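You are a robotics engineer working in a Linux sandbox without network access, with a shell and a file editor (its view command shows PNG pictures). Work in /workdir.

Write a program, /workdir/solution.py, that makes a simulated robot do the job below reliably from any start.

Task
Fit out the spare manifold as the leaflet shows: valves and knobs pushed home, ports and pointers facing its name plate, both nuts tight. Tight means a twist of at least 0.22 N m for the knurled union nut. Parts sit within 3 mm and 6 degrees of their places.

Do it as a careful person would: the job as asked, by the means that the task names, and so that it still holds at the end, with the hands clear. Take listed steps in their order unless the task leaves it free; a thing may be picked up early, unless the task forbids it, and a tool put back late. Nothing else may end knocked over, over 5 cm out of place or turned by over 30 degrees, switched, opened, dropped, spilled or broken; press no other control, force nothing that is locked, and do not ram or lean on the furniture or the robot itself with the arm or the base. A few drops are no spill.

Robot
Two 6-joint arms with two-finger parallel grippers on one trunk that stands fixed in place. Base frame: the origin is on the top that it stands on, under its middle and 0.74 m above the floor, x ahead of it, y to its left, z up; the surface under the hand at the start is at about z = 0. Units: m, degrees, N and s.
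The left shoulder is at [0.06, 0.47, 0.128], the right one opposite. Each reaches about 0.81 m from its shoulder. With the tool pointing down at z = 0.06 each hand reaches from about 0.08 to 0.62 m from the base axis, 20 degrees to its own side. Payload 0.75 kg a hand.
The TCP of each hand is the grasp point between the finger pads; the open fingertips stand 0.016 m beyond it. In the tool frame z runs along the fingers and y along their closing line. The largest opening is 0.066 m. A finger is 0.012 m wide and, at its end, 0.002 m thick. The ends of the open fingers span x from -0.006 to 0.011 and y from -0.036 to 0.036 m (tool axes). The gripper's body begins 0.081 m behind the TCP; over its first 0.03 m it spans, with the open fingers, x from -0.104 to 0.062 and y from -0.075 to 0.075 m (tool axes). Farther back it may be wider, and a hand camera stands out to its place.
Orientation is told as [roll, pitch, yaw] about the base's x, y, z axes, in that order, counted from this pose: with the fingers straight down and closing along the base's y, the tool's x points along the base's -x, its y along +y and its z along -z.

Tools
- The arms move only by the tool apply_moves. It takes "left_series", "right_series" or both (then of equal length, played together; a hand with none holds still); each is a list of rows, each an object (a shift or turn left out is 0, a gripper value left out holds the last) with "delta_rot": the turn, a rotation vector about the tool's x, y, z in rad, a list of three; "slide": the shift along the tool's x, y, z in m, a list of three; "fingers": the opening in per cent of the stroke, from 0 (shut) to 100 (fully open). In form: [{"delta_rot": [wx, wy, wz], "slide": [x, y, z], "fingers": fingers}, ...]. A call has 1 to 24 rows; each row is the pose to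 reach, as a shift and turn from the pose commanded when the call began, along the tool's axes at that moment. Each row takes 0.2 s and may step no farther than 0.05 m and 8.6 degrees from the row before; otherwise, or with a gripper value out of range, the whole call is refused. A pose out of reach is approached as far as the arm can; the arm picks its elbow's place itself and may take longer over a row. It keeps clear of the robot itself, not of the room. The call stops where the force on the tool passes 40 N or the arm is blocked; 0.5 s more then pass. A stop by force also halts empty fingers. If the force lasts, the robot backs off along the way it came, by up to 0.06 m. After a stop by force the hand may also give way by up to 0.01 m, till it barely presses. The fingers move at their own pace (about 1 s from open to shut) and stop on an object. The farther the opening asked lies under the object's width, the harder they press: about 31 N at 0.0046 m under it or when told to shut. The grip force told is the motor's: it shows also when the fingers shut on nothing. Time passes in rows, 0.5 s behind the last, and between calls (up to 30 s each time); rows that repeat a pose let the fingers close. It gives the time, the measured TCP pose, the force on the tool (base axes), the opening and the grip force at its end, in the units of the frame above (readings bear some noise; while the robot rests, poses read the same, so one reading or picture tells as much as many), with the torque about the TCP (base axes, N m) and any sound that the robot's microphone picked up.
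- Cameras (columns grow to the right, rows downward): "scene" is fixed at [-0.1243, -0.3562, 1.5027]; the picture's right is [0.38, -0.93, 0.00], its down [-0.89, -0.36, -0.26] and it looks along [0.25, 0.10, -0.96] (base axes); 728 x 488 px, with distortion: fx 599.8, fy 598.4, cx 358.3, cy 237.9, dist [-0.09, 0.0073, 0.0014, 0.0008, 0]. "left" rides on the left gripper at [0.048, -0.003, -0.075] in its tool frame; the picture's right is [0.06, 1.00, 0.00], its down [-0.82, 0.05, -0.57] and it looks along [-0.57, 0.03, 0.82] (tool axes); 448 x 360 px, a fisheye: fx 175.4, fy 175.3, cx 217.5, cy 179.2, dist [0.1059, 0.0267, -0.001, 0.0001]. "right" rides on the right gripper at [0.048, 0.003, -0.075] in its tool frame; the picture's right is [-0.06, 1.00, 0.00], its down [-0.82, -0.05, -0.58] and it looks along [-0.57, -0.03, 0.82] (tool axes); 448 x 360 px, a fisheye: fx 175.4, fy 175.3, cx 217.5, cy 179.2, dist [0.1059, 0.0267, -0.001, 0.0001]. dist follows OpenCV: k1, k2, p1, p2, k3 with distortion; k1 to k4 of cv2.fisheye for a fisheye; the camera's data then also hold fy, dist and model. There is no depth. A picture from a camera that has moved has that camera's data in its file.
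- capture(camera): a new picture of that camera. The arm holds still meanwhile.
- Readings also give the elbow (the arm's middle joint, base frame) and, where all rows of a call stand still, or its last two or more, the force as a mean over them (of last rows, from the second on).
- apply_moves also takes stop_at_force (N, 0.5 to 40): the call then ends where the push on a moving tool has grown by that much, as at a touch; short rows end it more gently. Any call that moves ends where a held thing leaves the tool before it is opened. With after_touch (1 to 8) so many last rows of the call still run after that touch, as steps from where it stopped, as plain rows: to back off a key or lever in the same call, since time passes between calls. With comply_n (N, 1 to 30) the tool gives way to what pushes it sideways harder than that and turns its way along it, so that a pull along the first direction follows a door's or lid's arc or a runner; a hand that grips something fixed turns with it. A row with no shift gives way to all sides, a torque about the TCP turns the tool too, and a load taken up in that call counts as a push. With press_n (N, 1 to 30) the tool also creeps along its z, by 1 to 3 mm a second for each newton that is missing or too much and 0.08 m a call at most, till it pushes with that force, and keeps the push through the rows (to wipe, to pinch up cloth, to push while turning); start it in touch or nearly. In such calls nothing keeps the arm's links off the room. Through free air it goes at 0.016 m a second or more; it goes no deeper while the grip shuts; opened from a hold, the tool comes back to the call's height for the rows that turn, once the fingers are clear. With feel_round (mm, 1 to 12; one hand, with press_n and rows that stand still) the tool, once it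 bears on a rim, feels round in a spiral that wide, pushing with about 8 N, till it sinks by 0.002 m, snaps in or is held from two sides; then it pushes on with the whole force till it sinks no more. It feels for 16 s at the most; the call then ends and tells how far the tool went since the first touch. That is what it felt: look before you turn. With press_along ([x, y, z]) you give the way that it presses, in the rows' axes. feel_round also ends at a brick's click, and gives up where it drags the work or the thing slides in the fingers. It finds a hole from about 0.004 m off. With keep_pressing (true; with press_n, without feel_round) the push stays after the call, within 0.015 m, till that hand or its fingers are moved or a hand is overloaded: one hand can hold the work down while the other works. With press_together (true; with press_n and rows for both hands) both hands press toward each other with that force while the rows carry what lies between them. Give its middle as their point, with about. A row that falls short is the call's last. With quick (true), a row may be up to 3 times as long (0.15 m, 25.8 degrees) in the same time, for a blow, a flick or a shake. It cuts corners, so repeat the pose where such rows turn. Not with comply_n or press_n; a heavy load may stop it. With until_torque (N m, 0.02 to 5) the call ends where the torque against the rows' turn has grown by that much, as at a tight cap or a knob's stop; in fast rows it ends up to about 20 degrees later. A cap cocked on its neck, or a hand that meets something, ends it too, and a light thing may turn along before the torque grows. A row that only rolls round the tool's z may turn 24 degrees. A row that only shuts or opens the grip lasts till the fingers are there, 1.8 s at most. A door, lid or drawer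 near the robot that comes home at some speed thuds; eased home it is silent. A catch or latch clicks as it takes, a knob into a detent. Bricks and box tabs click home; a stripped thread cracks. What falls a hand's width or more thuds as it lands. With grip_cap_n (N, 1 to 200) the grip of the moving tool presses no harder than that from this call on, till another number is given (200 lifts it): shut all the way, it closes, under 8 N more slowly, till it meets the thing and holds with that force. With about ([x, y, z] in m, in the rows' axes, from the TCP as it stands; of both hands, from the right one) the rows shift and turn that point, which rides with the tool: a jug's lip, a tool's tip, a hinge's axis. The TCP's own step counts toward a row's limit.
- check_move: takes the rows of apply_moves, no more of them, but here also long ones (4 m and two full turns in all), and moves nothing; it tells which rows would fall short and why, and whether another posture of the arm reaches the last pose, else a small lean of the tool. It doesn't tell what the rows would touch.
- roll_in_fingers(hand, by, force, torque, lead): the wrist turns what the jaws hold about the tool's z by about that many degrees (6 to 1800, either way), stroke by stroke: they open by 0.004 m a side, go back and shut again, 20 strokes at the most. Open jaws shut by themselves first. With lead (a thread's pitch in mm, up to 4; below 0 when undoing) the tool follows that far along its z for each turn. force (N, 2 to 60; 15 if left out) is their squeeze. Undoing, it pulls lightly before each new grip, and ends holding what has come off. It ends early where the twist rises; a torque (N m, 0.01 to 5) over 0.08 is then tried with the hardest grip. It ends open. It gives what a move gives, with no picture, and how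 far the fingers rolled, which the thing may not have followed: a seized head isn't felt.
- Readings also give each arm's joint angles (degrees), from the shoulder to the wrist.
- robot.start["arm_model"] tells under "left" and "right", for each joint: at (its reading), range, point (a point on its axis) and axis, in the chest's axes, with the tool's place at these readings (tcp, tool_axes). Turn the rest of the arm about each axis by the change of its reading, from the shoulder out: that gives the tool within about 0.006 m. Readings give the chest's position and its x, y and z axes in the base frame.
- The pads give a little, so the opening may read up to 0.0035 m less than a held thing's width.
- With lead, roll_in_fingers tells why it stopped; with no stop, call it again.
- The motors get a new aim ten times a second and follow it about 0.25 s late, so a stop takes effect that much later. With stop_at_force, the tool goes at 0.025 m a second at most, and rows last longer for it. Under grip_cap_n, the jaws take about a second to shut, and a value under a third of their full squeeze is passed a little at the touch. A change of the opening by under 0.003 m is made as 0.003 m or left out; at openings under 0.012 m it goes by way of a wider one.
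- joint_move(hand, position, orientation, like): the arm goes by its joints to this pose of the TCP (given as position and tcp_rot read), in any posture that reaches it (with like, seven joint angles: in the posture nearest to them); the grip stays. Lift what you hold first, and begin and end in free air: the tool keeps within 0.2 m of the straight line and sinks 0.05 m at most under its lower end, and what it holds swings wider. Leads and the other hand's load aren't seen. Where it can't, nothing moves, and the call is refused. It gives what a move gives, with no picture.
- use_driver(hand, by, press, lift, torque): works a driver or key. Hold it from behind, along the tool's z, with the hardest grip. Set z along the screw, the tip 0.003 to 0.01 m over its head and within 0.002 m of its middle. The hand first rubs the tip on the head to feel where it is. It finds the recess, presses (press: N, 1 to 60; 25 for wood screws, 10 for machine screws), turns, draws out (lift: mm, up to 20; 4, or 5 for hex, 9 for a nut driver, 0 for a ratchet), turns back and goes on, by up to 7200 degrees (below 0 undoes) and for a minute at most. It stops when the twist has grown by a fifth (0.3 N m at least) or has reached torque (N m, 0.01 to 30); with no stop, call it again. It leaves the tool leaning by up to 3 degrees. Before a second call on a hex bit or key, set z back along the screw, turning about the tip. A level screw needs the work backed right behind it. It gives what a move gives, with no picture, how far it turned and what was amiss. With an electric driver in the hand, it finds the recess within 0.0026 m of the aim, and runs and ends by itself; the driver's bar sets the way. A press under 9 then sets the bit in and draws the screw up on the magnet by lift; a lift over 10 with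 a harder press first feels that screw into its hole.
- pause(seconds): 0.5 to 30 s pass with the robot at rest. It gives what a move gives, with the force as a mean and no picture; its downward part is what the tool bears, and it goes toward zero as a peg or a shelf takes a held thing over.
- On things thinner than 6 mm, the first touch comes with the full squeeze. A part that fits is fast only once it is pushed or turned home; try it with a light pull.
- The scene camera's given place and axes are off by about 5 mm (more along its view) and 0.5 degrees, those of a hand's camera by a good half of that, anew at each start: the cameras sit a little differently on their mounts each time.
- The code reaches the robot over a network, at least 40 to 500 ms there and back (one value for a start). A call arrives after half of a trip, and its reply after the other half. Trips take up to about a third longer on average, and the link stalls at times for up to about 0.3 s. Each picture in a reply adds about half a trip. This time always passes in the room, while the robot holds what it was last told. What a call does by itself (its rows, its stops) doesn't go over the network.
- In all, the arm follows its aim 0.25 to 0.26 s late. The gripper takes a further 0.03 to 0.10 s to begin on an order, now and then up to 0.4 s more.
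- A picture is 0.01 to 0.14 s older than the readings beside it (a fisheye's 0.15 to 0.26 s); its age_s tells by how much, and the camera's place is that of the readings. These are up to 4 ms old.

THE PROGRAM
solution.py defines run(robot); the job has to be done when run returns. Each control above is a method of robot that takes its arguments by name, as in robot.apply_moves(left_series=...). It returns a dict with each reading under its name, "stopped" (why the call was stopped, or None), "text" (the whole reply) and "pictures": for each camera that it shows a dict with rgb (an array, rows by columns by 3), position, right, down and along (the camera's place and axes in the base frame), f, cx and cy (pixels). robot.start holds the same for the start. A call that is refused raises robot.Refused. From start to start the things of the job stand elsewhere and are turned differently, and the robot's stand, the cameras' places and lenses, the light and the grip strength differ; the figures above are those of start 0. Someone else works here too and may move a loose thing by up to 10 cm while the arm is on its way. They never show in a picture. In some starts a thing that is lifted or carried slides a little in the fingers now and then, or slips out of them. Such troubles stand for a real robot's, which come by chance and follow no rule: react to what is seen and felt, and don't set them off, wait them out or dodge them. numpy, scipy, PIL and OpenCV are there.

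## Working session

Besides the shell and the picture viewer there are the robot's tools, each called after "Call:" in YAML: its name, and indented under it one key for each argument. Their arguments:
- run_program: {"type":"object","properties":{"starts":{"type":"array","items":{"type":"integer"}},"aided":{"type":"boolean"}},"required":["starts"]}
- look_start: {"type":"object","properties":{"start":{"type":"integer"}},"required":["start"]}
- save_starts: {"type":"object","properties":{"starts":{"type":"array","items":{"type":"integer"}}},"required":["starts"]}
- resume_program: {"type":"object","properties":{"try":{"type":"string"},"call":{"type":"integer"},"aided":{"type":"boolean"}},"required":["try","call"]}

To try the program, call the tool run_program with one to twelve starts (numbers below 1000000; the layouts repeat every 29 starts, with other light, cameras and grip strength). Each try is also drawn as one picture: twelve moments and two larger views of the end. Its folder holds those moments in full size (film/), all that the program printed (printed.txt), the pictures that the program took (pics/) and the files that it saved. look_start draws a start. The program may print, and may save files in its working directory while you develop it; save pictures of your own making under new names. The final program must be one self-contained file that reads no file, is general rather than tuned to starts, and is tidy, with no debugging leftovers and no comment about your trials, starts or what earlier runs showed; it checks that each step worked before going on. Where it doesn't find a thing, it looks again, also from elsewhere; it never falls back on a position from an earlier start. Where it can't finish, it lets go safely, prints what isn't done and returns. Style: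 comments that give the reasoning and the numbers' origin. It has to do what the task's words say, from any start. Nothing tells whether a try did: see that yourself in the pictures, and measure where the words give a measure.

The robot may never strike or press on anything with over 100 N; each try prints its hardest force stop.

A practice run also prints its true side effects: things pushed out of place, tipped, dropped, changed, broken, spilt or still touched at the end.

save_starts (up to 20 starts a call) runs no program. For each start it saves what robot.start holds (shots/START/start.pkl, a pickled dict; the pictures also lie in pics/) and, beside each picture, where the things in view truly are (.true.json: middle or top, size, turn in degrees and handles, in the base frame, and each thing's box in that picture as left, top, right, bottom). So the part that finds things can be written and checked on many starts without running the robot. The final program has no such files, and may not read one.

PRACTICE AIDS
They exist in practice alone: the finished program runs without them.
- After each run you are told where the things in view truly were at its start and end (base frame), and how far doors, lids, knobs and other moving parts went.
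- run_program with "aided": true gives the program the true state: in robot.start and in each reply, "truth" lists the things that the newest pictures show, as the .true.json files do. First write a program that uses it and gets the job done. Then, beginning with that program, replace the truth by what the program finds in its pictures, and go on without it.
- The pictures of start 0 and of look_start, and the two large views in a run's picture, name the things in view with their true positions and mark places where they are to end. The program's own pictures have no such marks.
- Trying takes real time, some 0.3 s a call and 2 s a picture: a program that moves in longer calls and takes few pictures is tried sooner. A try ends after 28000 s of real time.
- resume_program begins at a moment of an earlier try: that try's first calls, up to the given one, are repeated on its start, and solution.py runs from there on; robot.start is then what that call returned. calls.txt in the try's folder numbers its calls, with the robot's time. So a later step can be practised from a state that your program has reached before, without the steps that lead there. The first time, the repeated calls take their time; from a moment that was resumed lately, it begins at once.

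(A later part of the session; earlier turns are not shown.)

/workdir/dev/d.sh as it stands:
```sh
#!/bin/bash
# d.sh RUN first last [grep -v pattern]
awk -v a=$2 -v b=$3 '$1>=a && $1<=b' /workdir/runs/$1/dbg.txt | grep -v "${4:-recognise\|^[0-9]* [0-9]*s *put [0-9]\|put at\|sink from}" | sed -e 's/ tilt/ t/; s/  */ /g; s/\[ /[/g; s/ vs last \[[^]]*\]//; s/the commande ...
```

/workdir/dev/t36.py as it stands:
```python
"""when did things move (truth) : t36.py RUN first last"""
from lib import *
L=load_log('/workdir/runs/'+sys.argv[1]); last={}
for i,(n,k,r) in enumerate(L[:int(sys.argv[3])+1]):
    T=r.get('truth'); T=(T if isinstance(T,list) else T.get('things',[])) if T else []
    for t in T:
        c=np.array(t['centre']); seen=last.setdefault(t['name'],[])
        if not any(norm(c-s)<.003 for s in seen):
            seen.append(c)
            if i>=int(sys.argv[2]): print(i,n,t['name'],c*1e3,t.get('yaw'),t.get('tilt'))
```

Call:
run_program:
  starts: [308,309,310,311,312,313]
  aided: true

```text
start 308: the program ran to its end; ended at 885 s after 538 calls; force stops 1, the hardest at 46 N; side effects: none; picture: runs/036_start308/film.png
truly, at the start (base frame, m): centring ring middle [0.387, 0.035, 0.006], turned 176.0 degrees; hose nipple middle [0.348, 0.344, 0.023], turned 79.0 degrees; centring ring middle [0.09, 0.307, 0.006], turned -94.0 degrees; blanking plug middle [0.465, -0.014, 0.02], turned 29.0 degrees; manifold y valve middle [0.152, -0.325, 0.018], turned -137.0 degrees; cream stem knob middle [0.447, 0.07, 0.012], turned -96.0 degrees; manifold y valve middle [0.458, -0.443, 0.015], turned -113.0 degrees; cream stem knob middle [0.154, 0.017, 0.012], turned -18.0 degrees; manifold y valve middle [0.378, -0.05, 0.015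], turned 144.0 degrees; cream stem knob middle [0.383, 0.094, 0.013], turned -87.0 degrees; manifold y valve middle [0.388, -0.175, 0.015], turned 15.0 degrees; cream stem knob middle [0.545, 0.167, 0.013], turned 3.0 degrees; knurled union nut middle [0.593, 0.27, 0.013], turned 120.0 degrees; knurled union nut middle [0.164, 0.126, 0.013], turned 164.0 degrees; fittings board middle [0.335, 0.27, 0.015], turned -90.0 degrees; valve board middle [0.284, -0.328, 0.011], turned -88.0 degrees
truly, at the end (base frame, m): centring ring middle [0.28, -0.182, 0.092], turned 121.0 degrees; hose nipple middle [0.28, 0.142, 0.114], turned -61.0 degrees; blanking plug middle [0.34, -0.16, 0.02], turned -158.0 degrees; manifold y valve middle [0.152, -0.325, 0.018], turned -137.0 degrees; cream stem knob middle [0.447, 0.07, 0.012], turned -96.0 degrees; manifold y valve middle [0.458, -0.443, 0.015], turned -113.0 degrees; cream stem knob middle [0.154, 0.017, 0.012], turned -18.0 degrees; manifold y valve middle [0.378, -0.05, 0.015], turned 144.0 degrees; cream stem knob middle [0.383, 0.094, 0.013], turned -87.0 degrees; manifold y valve middle [0.389, -0.175, 0.015], turned 13.0 degrees; cream stem knob middle [0.545, 0.167, 0.013], turned 3.0 degrees; knurled union nut middle [0.439, -0.14, 0.013], turned 174.0 degrees; knurled union nut middle [0.28, 0.142, 0.092], turned 105.0 degrees; black thumb nut middle [0.285, 0.506, 0.124], turned -90.0 degrees; valve board middle [0.284, -0.328, 0.011], turned -88.0 degrees; red clamp bar middle [0.285, 0.55, 0.109], turned -90.0 degrees
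lf.robot, name)(**arguments)
                    ~~~~~~~~~~~~~~~~~~~~~~~~~^^^^^^^^^^^^^
  File "solution.py", line 2360, in f
    if len(_said)>=_D.troubles or _D.t>_D.until: raise SystemError('capped')
                                                 ^^^^^^^^^^^^^^^^^^^^^^^^^^^
SystemError: capped

17 troubles; blanking plug: no hand can take the plug and set it down; t 885 cpu 126 s, 306 MB

start 309: the program ran to its end; ended at 1773 s after 1062 calls; force stops 7, the hardest at 58 N; side effects: none; picture: runs/036_start309/film.png
truly, at the start (base frame, m): centring ring middle [0.024, 0.121, 0.006], turned -171.0 degrees; hose nipple middle [0.366, -0.055, 0.02], turned -180.0 degrees; centring ring middle [0.27, 0.209, 0.012], turned -69.0 degrees; blanking plug middle [0.465, 0.044, 0.02], turned -172.0 degrees; manifold y valve middle [0.361, -0.579, 0.015], turned -114.0 degrees; cream stem knob middle [0.205, 0.198, 0.018], turned 166.0 degrees; manifold y valve middle [0.214, -0.333, 0.018], turned 174.0 degrees; cream stem knob middle [0.399, -0.14, 0.012], turned -95.0 degrees; manifold y valve middle [0.099, -0.253, 0.015], turned 45.0 degrees; cream stem knob middle [0.1, 0.018, 0.012], turned -110.0 degrees; manifold y valve middle [0.382, -0.413, 0.021], turned 95.0 degrees; cream stem knob middle [0.462, -0.092, 0.012], turned -174.0 degrees; knurled union nut middle [0.446, 0.337, 0.013], turned -98.0 degrees; knurled union nut middle [0.405, 0.023, 0.013], turned -31.0 degrees; fittings board middle [0.321, 0.173, 0.015], turned -89.0 degrees; new cartridge middle [0.275, 0.3, 0.028], turned -90.0 degrees
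truly, at the end (base frame, m): hose nipple middle [0.28, 0.042, 0.114], turned -121.0 degrees; blanking plug middle [0.279, -0.283, 0.114], turned 178.0 degrees; manifold y valve middle [0.361, -0.579, 0.015], turned -114.0 degrees; cream stem knob middle [0.274, -0.024, 0.143], turned -90.0 degrees; manifold y valve middle [0.214, -0.333, 0.018], turned 174.0 degrees; cream stem knob middle [0.399, -0.14, 0.012], turned -95.0 degrees; manifold y valve middle [0.261, -0.024, 0.105], turned -90.0 degrees; cream stem knob middle [0.1, 0.018, 0.012], turned -110.0 degrees; manifold y valve middle [0.382, -0.413, 0.021], turned 95.0 degrees; cream stem knob middle [0.462, -0.092, 0.012], turned -174.0 degrees; knurled union nut middle [0.28, 0.042, 0.092], turned -35.0 degrees; knurled union nut middle [0.28, -0.282, 0.098], turned -48.0 degrees; black thumb nut middle [0.285, 0.494, 0.124], turned -90.0 degrees; black thumb nut middle [0.285, 0.406, 0.124], turned -90.0 degrees; red clamp bar middle [0.285, 0.45, 0.109], turned -90.0 degrees; clear trap hood middle [0.285, 0.45, 0.068], turned -90.0 degrees
14 troubles; Not done: blanking plug, right union nut; t 1772 cpu 367 s, 311 MB

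start 310: the program ran to its end; ended at 1359 s after 790 calls; force stops 3, the hardest at 49 N; side effects: none; picture: runs/036_start310/film.png
truly, at the start (base frame, m): centring ring middle [0.073, 0.139, 0.006], turned 19.0 degrees; hose nipple middle [0.545, 0.102, 0.02], turned 89.0 degrees; centring ring middle [0.23, 0.197, 0.006], turned 134.0 degrees; blanking plug middle [0.196, -0.103, 0.02], turned -39.0 degrees; manifold y valve middle [0.213, -0.193, 0.018], turned 160.0 degrees; cream stem knob middle [0.433, -0.062, 0.012], turned 27.0 degrees; manifold y valve middle [0.04, -0.221, 0.015], turned 136.0 degrees; cream stem knob middle [0.383, 0.274, 0.012], turned 7.0 degrees; manifold y valve middle [0.343, -0.324, 0.017], turned 62.0 degrees; cream stem knob middle [0.352, -0.023, 0.012], turned 66.0 degrees; manifold y valve middle [0.434, -0.196, 0.015], turned -15.0 degrees; cream stem knob middle [0.442, 0.014, 0.013], turned 62.0 degrees; knurled union nut middle [0.086, -0.078, 0.013], turned 75.0 degrees; knurled union nut middle [0.115, 0.061, 0.013], turned -64.0 degrees; black thumb nut middle [0.285, 0.444, 0.124], turned -90.0 degrees; red clamp bar middle [0.285, 0.4, 0.109], turned -90.0 degrees
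truly, at the end (base frame, m): centring ring middle [0.28, -0.008, 0.092], turned 77.0 degrees; hose nipple middle [0.28, -0.008, 0.114], turned -61.0 degrees; centring ring middle [0.28, -0.332, 0.092], turned 53.0 degrees; blanking plug middle [0.28, -0.332, 0.114], turned 103.0 degrees; manifold y valve middle [0.213, -0.193, 0.018], turned 160.0 degrees; cream stem knob middle [0.433, -0.062, 0.012], turned 27.0 degrees; manifold y valve middle [0.04, -0.221, 0.015], turned 136.0 degrees; cream stem knob middle [0.383, 0.274, 0.012], turned 7.0 degrees; manifold y valve middle [0.215, -0.097, 0.018], turned 11.0 degrees; cream stem knob middle [0.274, -0.074, 0.143], turned -91.0 degrees; manifold y valve middle [0.261, -0.074, 0.105], turned -90.0 degrees; cream stem knob middle [0.442, 0.014, 0.013], turned 62.0 degrees; knurled union nut middle [0.28, -0.008, 0.092], turned 46.0 degrees; knurled union nut middle [0.28, -0.332, 0.092], turned 151.0 degrees; black thumb nut middle [0.285, 0.444, 0.124], turned -90.0 degrees; red clamp bar middle [0.285, 0.4, 0.109], turned -90.0 degrees
11 troubles; The manifold is fitted out.; t 1358 cpu 213 s, 293 MB

start 311: the program ran to its end; ended at 2286 s after 1260 calls; force stops 1, the hardest at 41 N; side effects: none; picture: runs/036_start311/film.png
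truly, at the start (base frame, m): centring ring middle [0.165, 0.363, 0.006], turned 3.0 degrees; hose nipple middle [0.049, 0.144, 0.02], turned 42.0 degrees; centring ring middle [0.557, 0.245, 0.006], turned 128.0 degrees; blanking plug middle [0.357, 0.178, 0.02], turned 74.0 degrees; manifold y valve middle [0.41, -0.356, 0.021], turned -105.0 degrees; cream stem knob middle [0.412, 0.173, 0.012], turned 177.0 degrees; manifold y valve middle [0.201, -0.078, 0.016], turned -174.0 degrees; cream stem knob middle [0.368, -0.015, 0.012], turned -126.0 degrees; manifold y valve middle [0.163, -0.288, 0.015], turned 85.0 degrees; cream stem knob middle [0.446, 0.059, 0.012], turned -92.0 degrees; manifold y valve middle [0.378, -0.137, 0.015], turned -152.0 degrees; cream stem knob middle [0.135, 0.186, 0.012], turned -1.0 degrees; knurled union nut middle [0.363, 0.103, 0.013], turned -91.0 degrees; knurled union nut middle [0.147, 0.045, 0.013], turned -88.0 degrees; fittings board middle [0.335, 0.27, 0.015], turned -90.0 degrees; new cartridge middle [0.275, 0.4, 0.028], turned -90.0 degrees
truly, at the end (base frame, m): hose nipple middle [0.049, 0.144, 0.02], turned 42.0 degrees; centring ring middle [0.28, 0.142, 0.092], turned -61.0 degrees; blanking plug middle [0.28, -0.182, 0.114], turned 102.0 degrees; manifold y valve middle [0.359, -0.35, 0.021], turned -111.0 degrees; cream stem knob middle [0.412, 0.173, 0.012], turned 177.0 degrees; manifold y valve middle [0.201, -0.078, 0.016], turned -174.0 degrees; cream stem knob middle [0.368, -0.015, 0.012], turned -126.0 degrees; manifold y valve middle [0.163, -0.288, 0.015], turned 85.0 degrees; cream stem knob middle [0.446, 0.059, 0.012], turned -92.0 degrees; manifold y valve middle [0.261, 0.076, 0.105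], turned -90.0 degrees; cream stem knob middle [0.274, 0.076, 0.143], turned -91.0 degrees; knurled union nut middle [0.363, 0.103, 0.013], turned -91.0 degrees; knurled union nut middle [0.28, -0.182, 0.092], turned 49.0 degrees; black thumb nut middle [0.285, 0.506, 0.124], turned -90.0 degrees; red clamp bar middle [0.285, 0.55, 0.109], turned -90.0 degrees; black thumb nut middle [0.285, 0.594, 0.124], turned -90.0 degrees
11 troubles; Not done: left centring ring, hose nipple, left union nut; t 2286 cpu 227 s, 333 MB

start 312: the program ran to its end; ended at 1666 s after 948 calls; force stops 2, the hardest at 47 N; side effects: none; picture: runs/036_start312/film.png
truly, at the start (base frame, m): centring ring middle [0.076, 0.243, 0.006], turned 81.0 degrees; hose nipple middle [0.378, 0.064, 0.02], turned 16.0 degrees; centring ring middle [0.333, -0.004, 0.007], turned -84.0 degrees; blanking plug middle [0.187, -0.06, 0.02], turned 86.0 degrees; manifold y valve middle [0.319, -0.2, 0.045], turned -159.0 degrees; cream stem knob middle [0.154, 0.131, 0.012], turned -147.0 degrees; manifold y valve middle [0.334, -0.568, 0.015], turned -12.0 degrees; cream stem knob middle [0.289, 0.104, 0.012], turned 1.0 degrees; manifold y valve middle [0.397, -0.362, 0.021], turned 167.0 degrees; cream stem knob middle [0.349, 0.329, 0.012], turned 62.0 degrees; manifold y valve middle [0.192, -0.193, 0.015], turned -98.0 degrees; cream stem knob middle [0.36, -0.079, 0.012], turned 151.0 degrees; knurled union nut middle [0.149, 0.055, 0.013], turned 31.0 degrees; knurled union nut middle [0.469, -0.022, 0.013], turned -31.0 degrees; fittings board middle [0.335, 0.17, 0.015], turned -90.0 degrees; new cartridge middle [0.275, 0.3, 0.028], turned -90.0 degrees
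truly, at the end (base frame, m): hose nipple middle [0.281, 0.042, 0.114], turned 0.0 degrees; blanking plug middle [0.279, -0.282, 0.114], turned -7.0 degrees; manifold y valve middle [0.261, -0.024, 0.105], turned -90.0 degrees; cream stem knob middle [0.154, 0.131, 0.012], turned -147.0 degrees; manifold y valve middle [0.334, -0.568, 0.015], turned -12.0 degrees; cream stem knob middle [0.087, 0.144, 0.012], turned -85.0 degrees; manifold y valve middle [0.397, -0.362, 0.021], turned 167.0 degrees; cream stem knob middle [0.349, 0.329, 0.012], turned 62.0 degrees; manifold y valve middle [0.192, -0.193, 0.015], turned -98.0 degrees; cream stem knob middle [0.274, -0.025, 0.143], turned -91.0 degrees; knurled union nut middle [0.28, -0.282, 0.092], turned 63.0 degrees; knurled union nut middle [0.28, 0.042, 0.092], turned -16.0 degrees; black thumb nut middle [0.285, 0.494, 0.124], turned -90.0 degrees; black thumb nut middle [0.285, 0.406, 0.124], turned -90.0 degrees; red clamp bar middle [0.285, 0.45, 0.109], turned -90.0 degrees; clear trap hood middle [0.285, 0.45, 0.068], turned -90.0 degrees
9 troubles; The manifold is fitted out.; t 1666 cpu 222 s, 291 MB

start 313: the program ran to its end; ended at 1872 s after 1360 calls; force stops 1, the hardest at 44 N; side effects: none; picture: runs/036_start313/film.png
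truly, at the start (base frame, m): centring ring middle [0.091, 0.165, 0.006], turned -157.0 degrees; hose nipple middle [0.609, 0.183, 0.02], turned -131.0 degrees; centring ring middle [0.123, 0.068, 0.006], turned 53.0 degrees; blanking plug middle [0.478, 0.082, 0.02], turned -28.0 degrees; manifold y valve middle [0.412, -0.253, 0.015], turned -92.0 degrees; cream stem knob middle [0.202, 0.153, 0.02], turned -146.0 degrees; manifold y valve middle [0.255, -0.492, 0.02], turned -13.0 degrees; cream stem knob middle [0.505, 0.226, 0.012], turned -156.0 degrees; manifold y valve middle [0.425, -0.13, 0.015], turned -27.0 degrees; cream stem knob middle [0.415, -0.022, 0.012], turned -177.0 degrees; manifold y valve middle [0.31, -0.354, 0.02], turned 148.0 degrees; cream stem knob middle [0.367, 0.093, 0.012], turned -36.0 degrees; knurled union nut middle [0.147, 0.347, 0.013], turned -174.0 degrees; knurled union nut middle [0.416, 0.051, 0.013], turned 9.0 degrees; fittings board middle [0.333, 0.226, 0.015], turned -90.0 degrees; new cartridge middle [0.275, 0.35, 0.028], turned -90.0 degrees
truly, at the end (base frame, m): centring ring middle [0.28, 0.092, 0.092], turned 55.0 degrees; hose nipple middle [0.609, 0.183, 0.02], turned -131.0 degrees; blanking plug middle [0.28, -0.232, 0.114], turned -102.0 degrees; manifold y valve middle [0.412, -0.253, 0.015], turned -92.0 degrees; cream stem knob middle [0.202, 0.153, 0.02], turned -146.0 degrees; manifold y valve middle [0.255, -0.492, 0.02], turned -13.0 degrees; cream stem knob middle [0.274, 0.026, 0.143], turned -90.0 degrees; manifold y valve middle [0.261, 0.027, 0.105], turned -91.0 degrees; cream stem knob middle [0.415, -0.022, 0.012], turned -177.0 degrees; manifold y valve middle [0.31, -0.354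, 0.02], turned 148.0 degrees; cream stem knob middle [0.367, 0.093, 0.012], turned -36.0 degrees; knurled union nut middle [0.147, 0.347, 0.013], turned -174.0 degrees; knurled union nut middle [0.28, -0.232, 0.092], turned 62.0 degrees; black thumb nut middle [0.285, 0.456, 0.124], turned -90.0 degrees; black thumb nut middle [0.285, 0.544, 0.124], turned -90.0 degrees; red clamp bar middle [0.285, 0.5, 0.109], turned -90.0 degrees
12 troubles; Not done: left centring ring, hose nipple, left union nut; t 1872 cpu 261 s, 352 MB
```

```bash
cd /workdir; cp old/final_v1.py solution.py; for r in runs/036_*; do echo ${r##*/}; grep -E "PRINT|STOPPED|put aside|search again|Error|FAKE|search done" $r/dbg.txt | grep -v "sank and\|torque grew\|fitted out" | sed 's/  */ /g; s/ [0-9]*s / /; s/stopped in row //; s/the force on the tool passed its limit at//' | cut -c1-110 | uniq -f1 | head -28; done
```

```text
036_start308
54 search done; missing [] cpu 23
100 FAKE ('right centring ring', 0) sit
100 PRINT right centring ring: fake
110 STOPPED 3 (right hand):  46 N (the readings are from after the stop); the commanded pose is now the measur
146 FAKE ('hose nipple', 0) lose
153 search done; missing [] cpu 42
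153 PRINT hose nipple: a nipple was not where it had been seen
258 FAKE ('left union nut', 0) lose
264 search done; missing [] cpu 70
264 PRINT left union nut: a nut was not where it had been seen
407 FAKE ('blanking plug', 1) sit
407 PRINT right union nut: fake
454 PRINT blanking plug: the blanking plug does not sit right
489 search done; missing [] cpu 119
489 PRINT blanking plug: a plug was not where it had been seen
494 PRINT blanking plug: no hand can take the plug and set it down
 if len(_said)>=_D.troubles or _D.t>_D.until: raise SystemError('capped')
SystemError: capped
036_start309
60 search done; missing [] cpu 34
127 FAKE ('right centring ring', 0) sit
127 PRINT right centring ring: fake
137 STOPPED 3 (right hand):  58 N (the readings are from after the stop); the commanded pose is now the measur
171 FAKE ('hose nipple', 0) lose
180 search done; missing [] cpu 90
180 PRINT hose nipple: a nipple was not where it had been seen
283 FAKE ('left union nut', 0) lose
289 search done; missing [] cpu 123
289 PRINT left union nut: a nut was not where it had been seen
429 FAKE ('blanking plug', 1) sit
429 PRINT right union nut: fake
439 STOPPED 4 (right hand):  45 N (the readings are from after the stop); the commanded pose is now the measur
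442 STOPPED 2 (right hand):  46 N (the readings are from after the stop); the commanded pose is now the measur
442 PRINT blanking plug: the right arm was stopped on its way
442 == put aside
445 STOPPED 2 (right hand):  46 N (the readings are from after the stop); the commanded pose is now the measur
445 PRINT blanking plug: the right arm was stopped on its way
445 == put aside
448 STOPPED 2 (right hand):  56 N (the readings are from after the stop); the commanded pose is now the measur
448 PRINT blanking plug: the right arm was stopped on its way
448 == put aside
451 STOPPED 2 (right hand):  45 N (the readings are from after the stop); the commanded pose is now the measur
451 PRINT blanking plug: the right arm was stopped on its way
451 == put aside
454 STOPPED 2 (right hand):  43 N (the readings are from after the stop); the commanded pose is now the measur
454 PRINT blanking plug: the right arm was stopped on its way
454 == put aside
036_start310
60 search done; missing [] cpu 27
129 FAKE ('right centring ring', 0) sit
129 PRINT right centring ring: fake
140 STOPPED 3 (right hand):  46 N (the readings are from after the stop); the commanded pose is now the measur
143 STOPPED 2 (right hand):  49 N (the readings are from after the stop); the commanded pose is now the measur
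143 PRINT right centring ring: the right arm was stopped on its way
143 == put aside
146 STOPPED 3 (right hand):  45 N (the readings are from after the stop); the commanded pose is now the measur
146 PRINT right centring ring: the right arm was stopped on its way
146 == put aside
205 FAKE ('hose nipple', 0) lose
211 search done; missing [] cpu 82
211 PRINT hose nipple: a nipple was not where it had been seen
287 search done; missing [] cpu 108
287 PRINT blanking plug: a plug was not where it had been seen
341 FAKE ('left union nut', 0) lose
347 search done; missing [] cpu 122
347 PRINT left union nut: a nut was not where it had been seen
480 FAKE ('blanking plug', 1) sit
480 PRINT right union nut: fake
631 PRINT valve 1: the valve has tipped between the fingers
631 == put aside
652 search done; missing [] cpu 191
652 PRINT valve 1: a valve was not where it had been seen
676 FAKE ('valve 1', 0) sit
676 PRINT valve 1: fake
742 FAKE ('knob 1', 0) lose
749 search done; missing [] cpu 207
036_start311
74 search done; missing ['valve'] cpu 37
74 == search again
114 search done; missing [] cpu 41
136 FAKE ('left centring ring', 0) lose
143 search done; missing [] cpu 47
143 PRINT left centring ring: a ring was not where it had been seen
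232 PRINT left centring ring: the ring did not go down into its place
232 == put aside
332 PRINT left centring ring: the ring did not go down into its place
332 == put aside
351 search done; missing ['ring'] cpu 99
351 PRINT left centring ring: a ring was not where it had been seen
351 == search again
389 search done; missing ['ring'] cpu 102
389 == search again
422 search done; missing ['ring'] cpu 104
422 == search again
464 search done; missing ['ring'] cpu 107
563 PRINT left centring ring: the ring did not go down into its place
563 == put aside
670 PRINT left centring ring: the ring did not go down into its place
670 == put aside
774 PRINT left centring ring: the ring did not go down into its place
774 == put aside
837 FAKE ('blanking plug', 0) sit
837 PRINT blanking plug: fake
891 FAKE ('right union nut', 0) sit
891 PRINT right union nut: fake
036_start312
58 search done; missing [] cpu 30
122 FAKE ('right centring ring', 0) sit
122 PRINT right centring ring: fake
133 STOPPED 3 (right hand):  47 N (the readings are from after the stop); the commanded pose is now the measur
172 FAKE ('hose nipple', 0) lose
178 search done; missing [] cpu 51
178 PRINT hose nipple: a nipple was not where it had been seen
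276 FAKE ('left union nut', 0) lose
286 search done; missing [] cpu 90
286 PRINT left union nut: a nut was not where it had been seen
296 PRINT hose nipple: the nut sits in the fingers so that it cannot be set down there
296 == put aside
427 FAKE ('blanking plug', 1) sit
427 PRINT right union nut: fake
490 PRINT blanking plug: the blanking plug does not sit right
671 search done; missing [] cpu 179
671 PRINT right union nut: a plug was not where it had been seen
685 STOPPED 3 (right hand):  43 N (the readings are from after the stop); the commanded pose is now the measur
831 FAKE ('valve 1', 0) sit
831 PRINT valve 1: fake
894 FAKE ('knob 1', 0) lose
901 search done; missing [] cpu 215
901 PRINT knob 1: a knob was not where it had been seen
036_start313
55 search done; missing [] cpu 30
76 FAKE ('left centring ring', 0) lose
83 search done; missing [] cpu 42
83 PRINT left centring ring: a ring was not where it had been seen
176 PRINT left centring ring: the ring did not go down into its place
176 == put aside
278 PRINT left centring ring: the ring did not go down into its place
278 == put aside
296 search done; missing ['ring'] cpu 110
296 PRINT left centring ring: a ring was not where it had been seen
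296 == search again
340 search done; missing ['ring'] cpu 112
340 == search again
373 search done; missing ['ring'] cpu 114
373 == search again
417 search done; missing ['ring'] cpu 117
512 PRINT left centring ring: the ring did not go down into its place
512 == put aside
613 PRINT left centring ring: the ring did not go down into its place
613 == put aside
714 PRINT left centring ring: the ring did not go down into its place
714 == put aside
816 PRINT left centring ring: the ring did not go down into its place
816 == put aside
878 FAKE ('blanking plug', 0) sit
878 PRINT blanking plug: fake
931 FAKE ('right union nut', 0) sit
931 PRINT right union nut: fake
```

```bash
cd /workdir; P='put [0-9]\|sink from\|anchor'; W=170 dev/d.sh 036_start308 405 495 "$P" | uniq -f1 | head -42; echo; W=170 dev/d.sh 036_start309 429 448 "$P" | head -16;  python dev/t36.py 036_start309 430 460
```

```text
405 sunk [-0.4 -0.2 0.8] F [1.7 4.2 14.2] w38.4
407 FAKE ('blanking plug', 1) sit
407 PRINT right union nut: fake
409 recognise nut[-0.2 -162.2 99.8] t1 hd60 s1.33(e0.75) err[-0.2 -0.2 1.8] tt0 ty180
409 take right nut[1.8 -160. 93.9] t1 hd60 s1.46(e0.75) err[1.8 2. -4.1] tt0 ty180 band [0. 0. 15.] lean 0 cost 0.0 toolz [0. 0. -1.]
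411 last look nut[0.9 -161.3 96.7] t2 hd60 s1.33(e0.75) err[0.9 0.7 -1.3] tt0 ty180
415 closed in [0. -0.1 1. 0.1 0.3 0. ] q [51.3 8.1 103.7 0.1 71.1 21.8]
418 held w38.8 vs plan [1.4 0.1 -3. -0.6 -2.9 -0. ] nut[-0.2 -161.9 149.1] t1 hd60 s1.04(e0.60) err[-0.2 0.1 1.1] tt0 ty180 
418 STAGE
421 held w38.4 vs plan [1.4 0.1 -3. -0.6 -2.9 -0. ] nut[157.1 -120.3 23.5] t0 hd54 s1.13(e0.62) err[0.1 -0.3 1.5] tt1 ty174 
424 sunk [-0.6 -1.7 1.7] F [-12.1 -10.7 4.7] w38.4
426 == bring blanking plug
428 recognise plug[0.7 -162.6 113.3] t1 hd-180 s1.41(e0.75) err[-0.3 -0.6 -0.7] tt0 ty44
430 recognise plug[0.5 -162.5 112.9] t1 hd180 s1.28(e0.68) err[-0.5 -0.5 -1.1] tt0 ty44
430 take right plug[0.5 -162.5 112.9] t1 hd180 s1.42(e0.77) err[-0.5 -0.5 -1.1] tt0 ty44 band [0. 0. 25.] lean 0 cost 0.0 toolz [0. 0. -1.]
432 last look plug[0.3 -162.5 113. ] t0 hd-180 s1.18(e0.59) err[-0.7 -0.5 -1. ] tt0 ty44
436 closed in [0.4 0.5 1.8 -0.2 0. -0. ] q [52.1 4.1 105.2 0. 70.4 -82.6]
439 held w12.5 vs plan [-0.2 0.1 -1.7 -0.2 -0.9 0. ] plug[0.6 -163.4 162.1] t1 hd180 s1.13(e0.58) err[-0.4 -0.4 -0.9] tt0 ty44 
441 held w12.5 vs plan [-0.2 0.1 -1.7 -0.2 -0.9 0. ] plug[1.2 -164.2 130. ] t0 hd75 s1.04(e0.50) err[0.2 -0.2 -1. ] tt1 ty-61 
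445 held w12.5 vs plan [1.4 0. -2.5 1. 4.5 -0. ] plug[-1.1 -164.2 123.6] t6 hd75 s0.72(e0.39) err[-1.1 -1.2 -0.4] tt1 ty-61 
447 sunk [2.6 -0.3 3. ] F [4.2 2.3 15. ] w12.5
454 examine blanking plug z95.9 xy [3.5 1.3] plug[7.8 -159.7 115.4] t13 hd-174 s1.18(e0.59) err[-0.2 0.3 -0.6] tt13 ty-61 3
454 PRINT blanking plug: the blanking plug does not sit right
454 == bring blanking plug
456 recognise plug[7.5 -159.2 114. ] t14 hd-174 s1.15(e0.59) err[-0.5 0.8 -2. ] tt13 ty-61
458 recognise plug[7.6 -160.1 115.5] t13 hd-174 s1.18(e0.61) err[-0.4 -0.1 -0.5] tt13 ty-61
458 take right plug[8.2 -161.2 112.9] t13 hd-174 s1.42(e0.77) err[0.2 -1.2 -3.1] tt13 ty-61 band [0. 0. 25.] lean 0 cost 0.0 toolz [-0.2 -0.1 -1. ]
461 last look plug[7.2 -160.2 114.8] t13 hd-174 s1.29(e0.63) err[-0.8 -0.2 -1.2] tt13 ty-61
464 closed in [-0.5 0.1 1.2 0.2 -0. 0.2] q [46.7 12.9 94.1 6.4 84.4 84.4]
467 held w12.5 vs plan [-0.1 0.1 -1.5 -0.2 -0.2 -0.2] plug[8.1 -161.2 164.6] t13 hd-173 s1.32(e0.65) err[0.1 -0.2 -1.4] tt13 ty-61 
469 held w12.5 vs plan [-0.1 0.1 -1.5 -0.2 -0.2 -0.2] plug[0.9 -162.6 131. ] t0 hd-105 s1.01(e0.49) err[-0.1 0.4 -1. ] tt1 ty8 
472 held w12.5 vs plan [1.4 0.1 -2.2 -0. 5.2 -0.2] plug[-1.9 -162.6 123. ] t5 hd-105 s0.99(e0.52) err[-1.9 -0.6 -1. ] tt1 ty8 
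474 sunk [1.5 0.7 2.9] F [3.4 4.1 16.7] w12.5
481 LOSE plug[-0. -162.1 116.9] t0 hd-105 s1.42(e0.77) err[-60. -22.1 96.9] tt154 ty-158
481 forget plug[-0. -162.1 116.9] t0 hd-105 s1.42(e0.77) err[-60. -22.1 96.9] tt154 ty-158
489 recognise plug[1.2 -162. 108.9] t2 hd-105 s0.24(e0.24) err[-58.8 -22. 88.9] tt154 ty-158
489 recognise plug[62.2 -139.6 23.2] t19 hd-2 s0.38(e0.27) err[2.2 0.4 3.2] tt154 ty-158
489 recognise plug[66.7 -131.1 10.6] t101 hd-124 s0.24(e0.23) err[6.7 8.9 -9.4] tt154 ty-158
489 recognise plug[64.3 -139.1 22.3] t21 hd-23 s0.38(e0.28) err[4.3 0.9 2.3] tt154 ty-158
489 recognise plug[64.7 -151.4 11.1] t99 hd108 s0.17(e0.18) err[4.7 -11.4 -8.9] tt154 ty-158
489 recognise plug[60. -140.4 19.6] t156 hd-67 s1.13(e0.63) err[-0. -0.4 -0.4] tt154 ty-158
489 search done; missing [] cpu 119

429 FAKE ('blanking plug', 1) sit
429 PRINT right union nut: fake
431 recognise nut[-0.2 -162.4 100.2] t1 hd-15 s1.41(e0.78) err[-0.2 -0.4 2.2] tt0 ty-46
431 take right nut[1.7 -160.2 94.4] t1 hd-15 s1.59(e0.82) err[1.7 1.8 -3.6] tt0 ty-46 band [0. 0. 15.] lean 0 cost 0.0 toolz [0. 0. -1.]
434 last look nut[0.1 -162.7 98. ] t1 hd-15 s1.29(e0.69) err[0.1 -0.7 0. ] tt0 ty-46
437 closed in [-0.2 0.1 -0.2 0. 0. 0.1] q [39.3 -8.7 123.5 0.7 64.7 144.2]
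439 STOPPED stopped in row 4 (right hand): the force on the tool passed its limit at 45 N (the readings are from after the stop); 
440 held w38.4 vs plan [1.1 0.1 1.5 -0.5 -0.8 -0. ] nut[0.2 -161.8 100.1] t1 hd-15 s1.13(e0.68) err[0.2 0.2 2.1] tt0 ty-48 
440 STAGE
442 STOPPED stopped in row 2 (right hand): the force on the tool passed its limit at 46 N (the readings are from after the stop); 
442 PRINT blanking plug: the right arm was stopped on its way
442 == put aside
443 held w38.4 vs plan [1.1 0.1 1.5 -0.5 -0.8 -0. ] nut[0.2 -161.9 100.1] t1 hd-15 s1.18(e0.71) err[0.2 0.1 2.1] tt0 ty-48 
443 STAGE
445 STOPPED stopped in row 2 (right hand): the force on the tool passed its limit at 46 N (the readings are from after the stop); 
445 PRINT blanking plug: the right arm was stopped on its way
```

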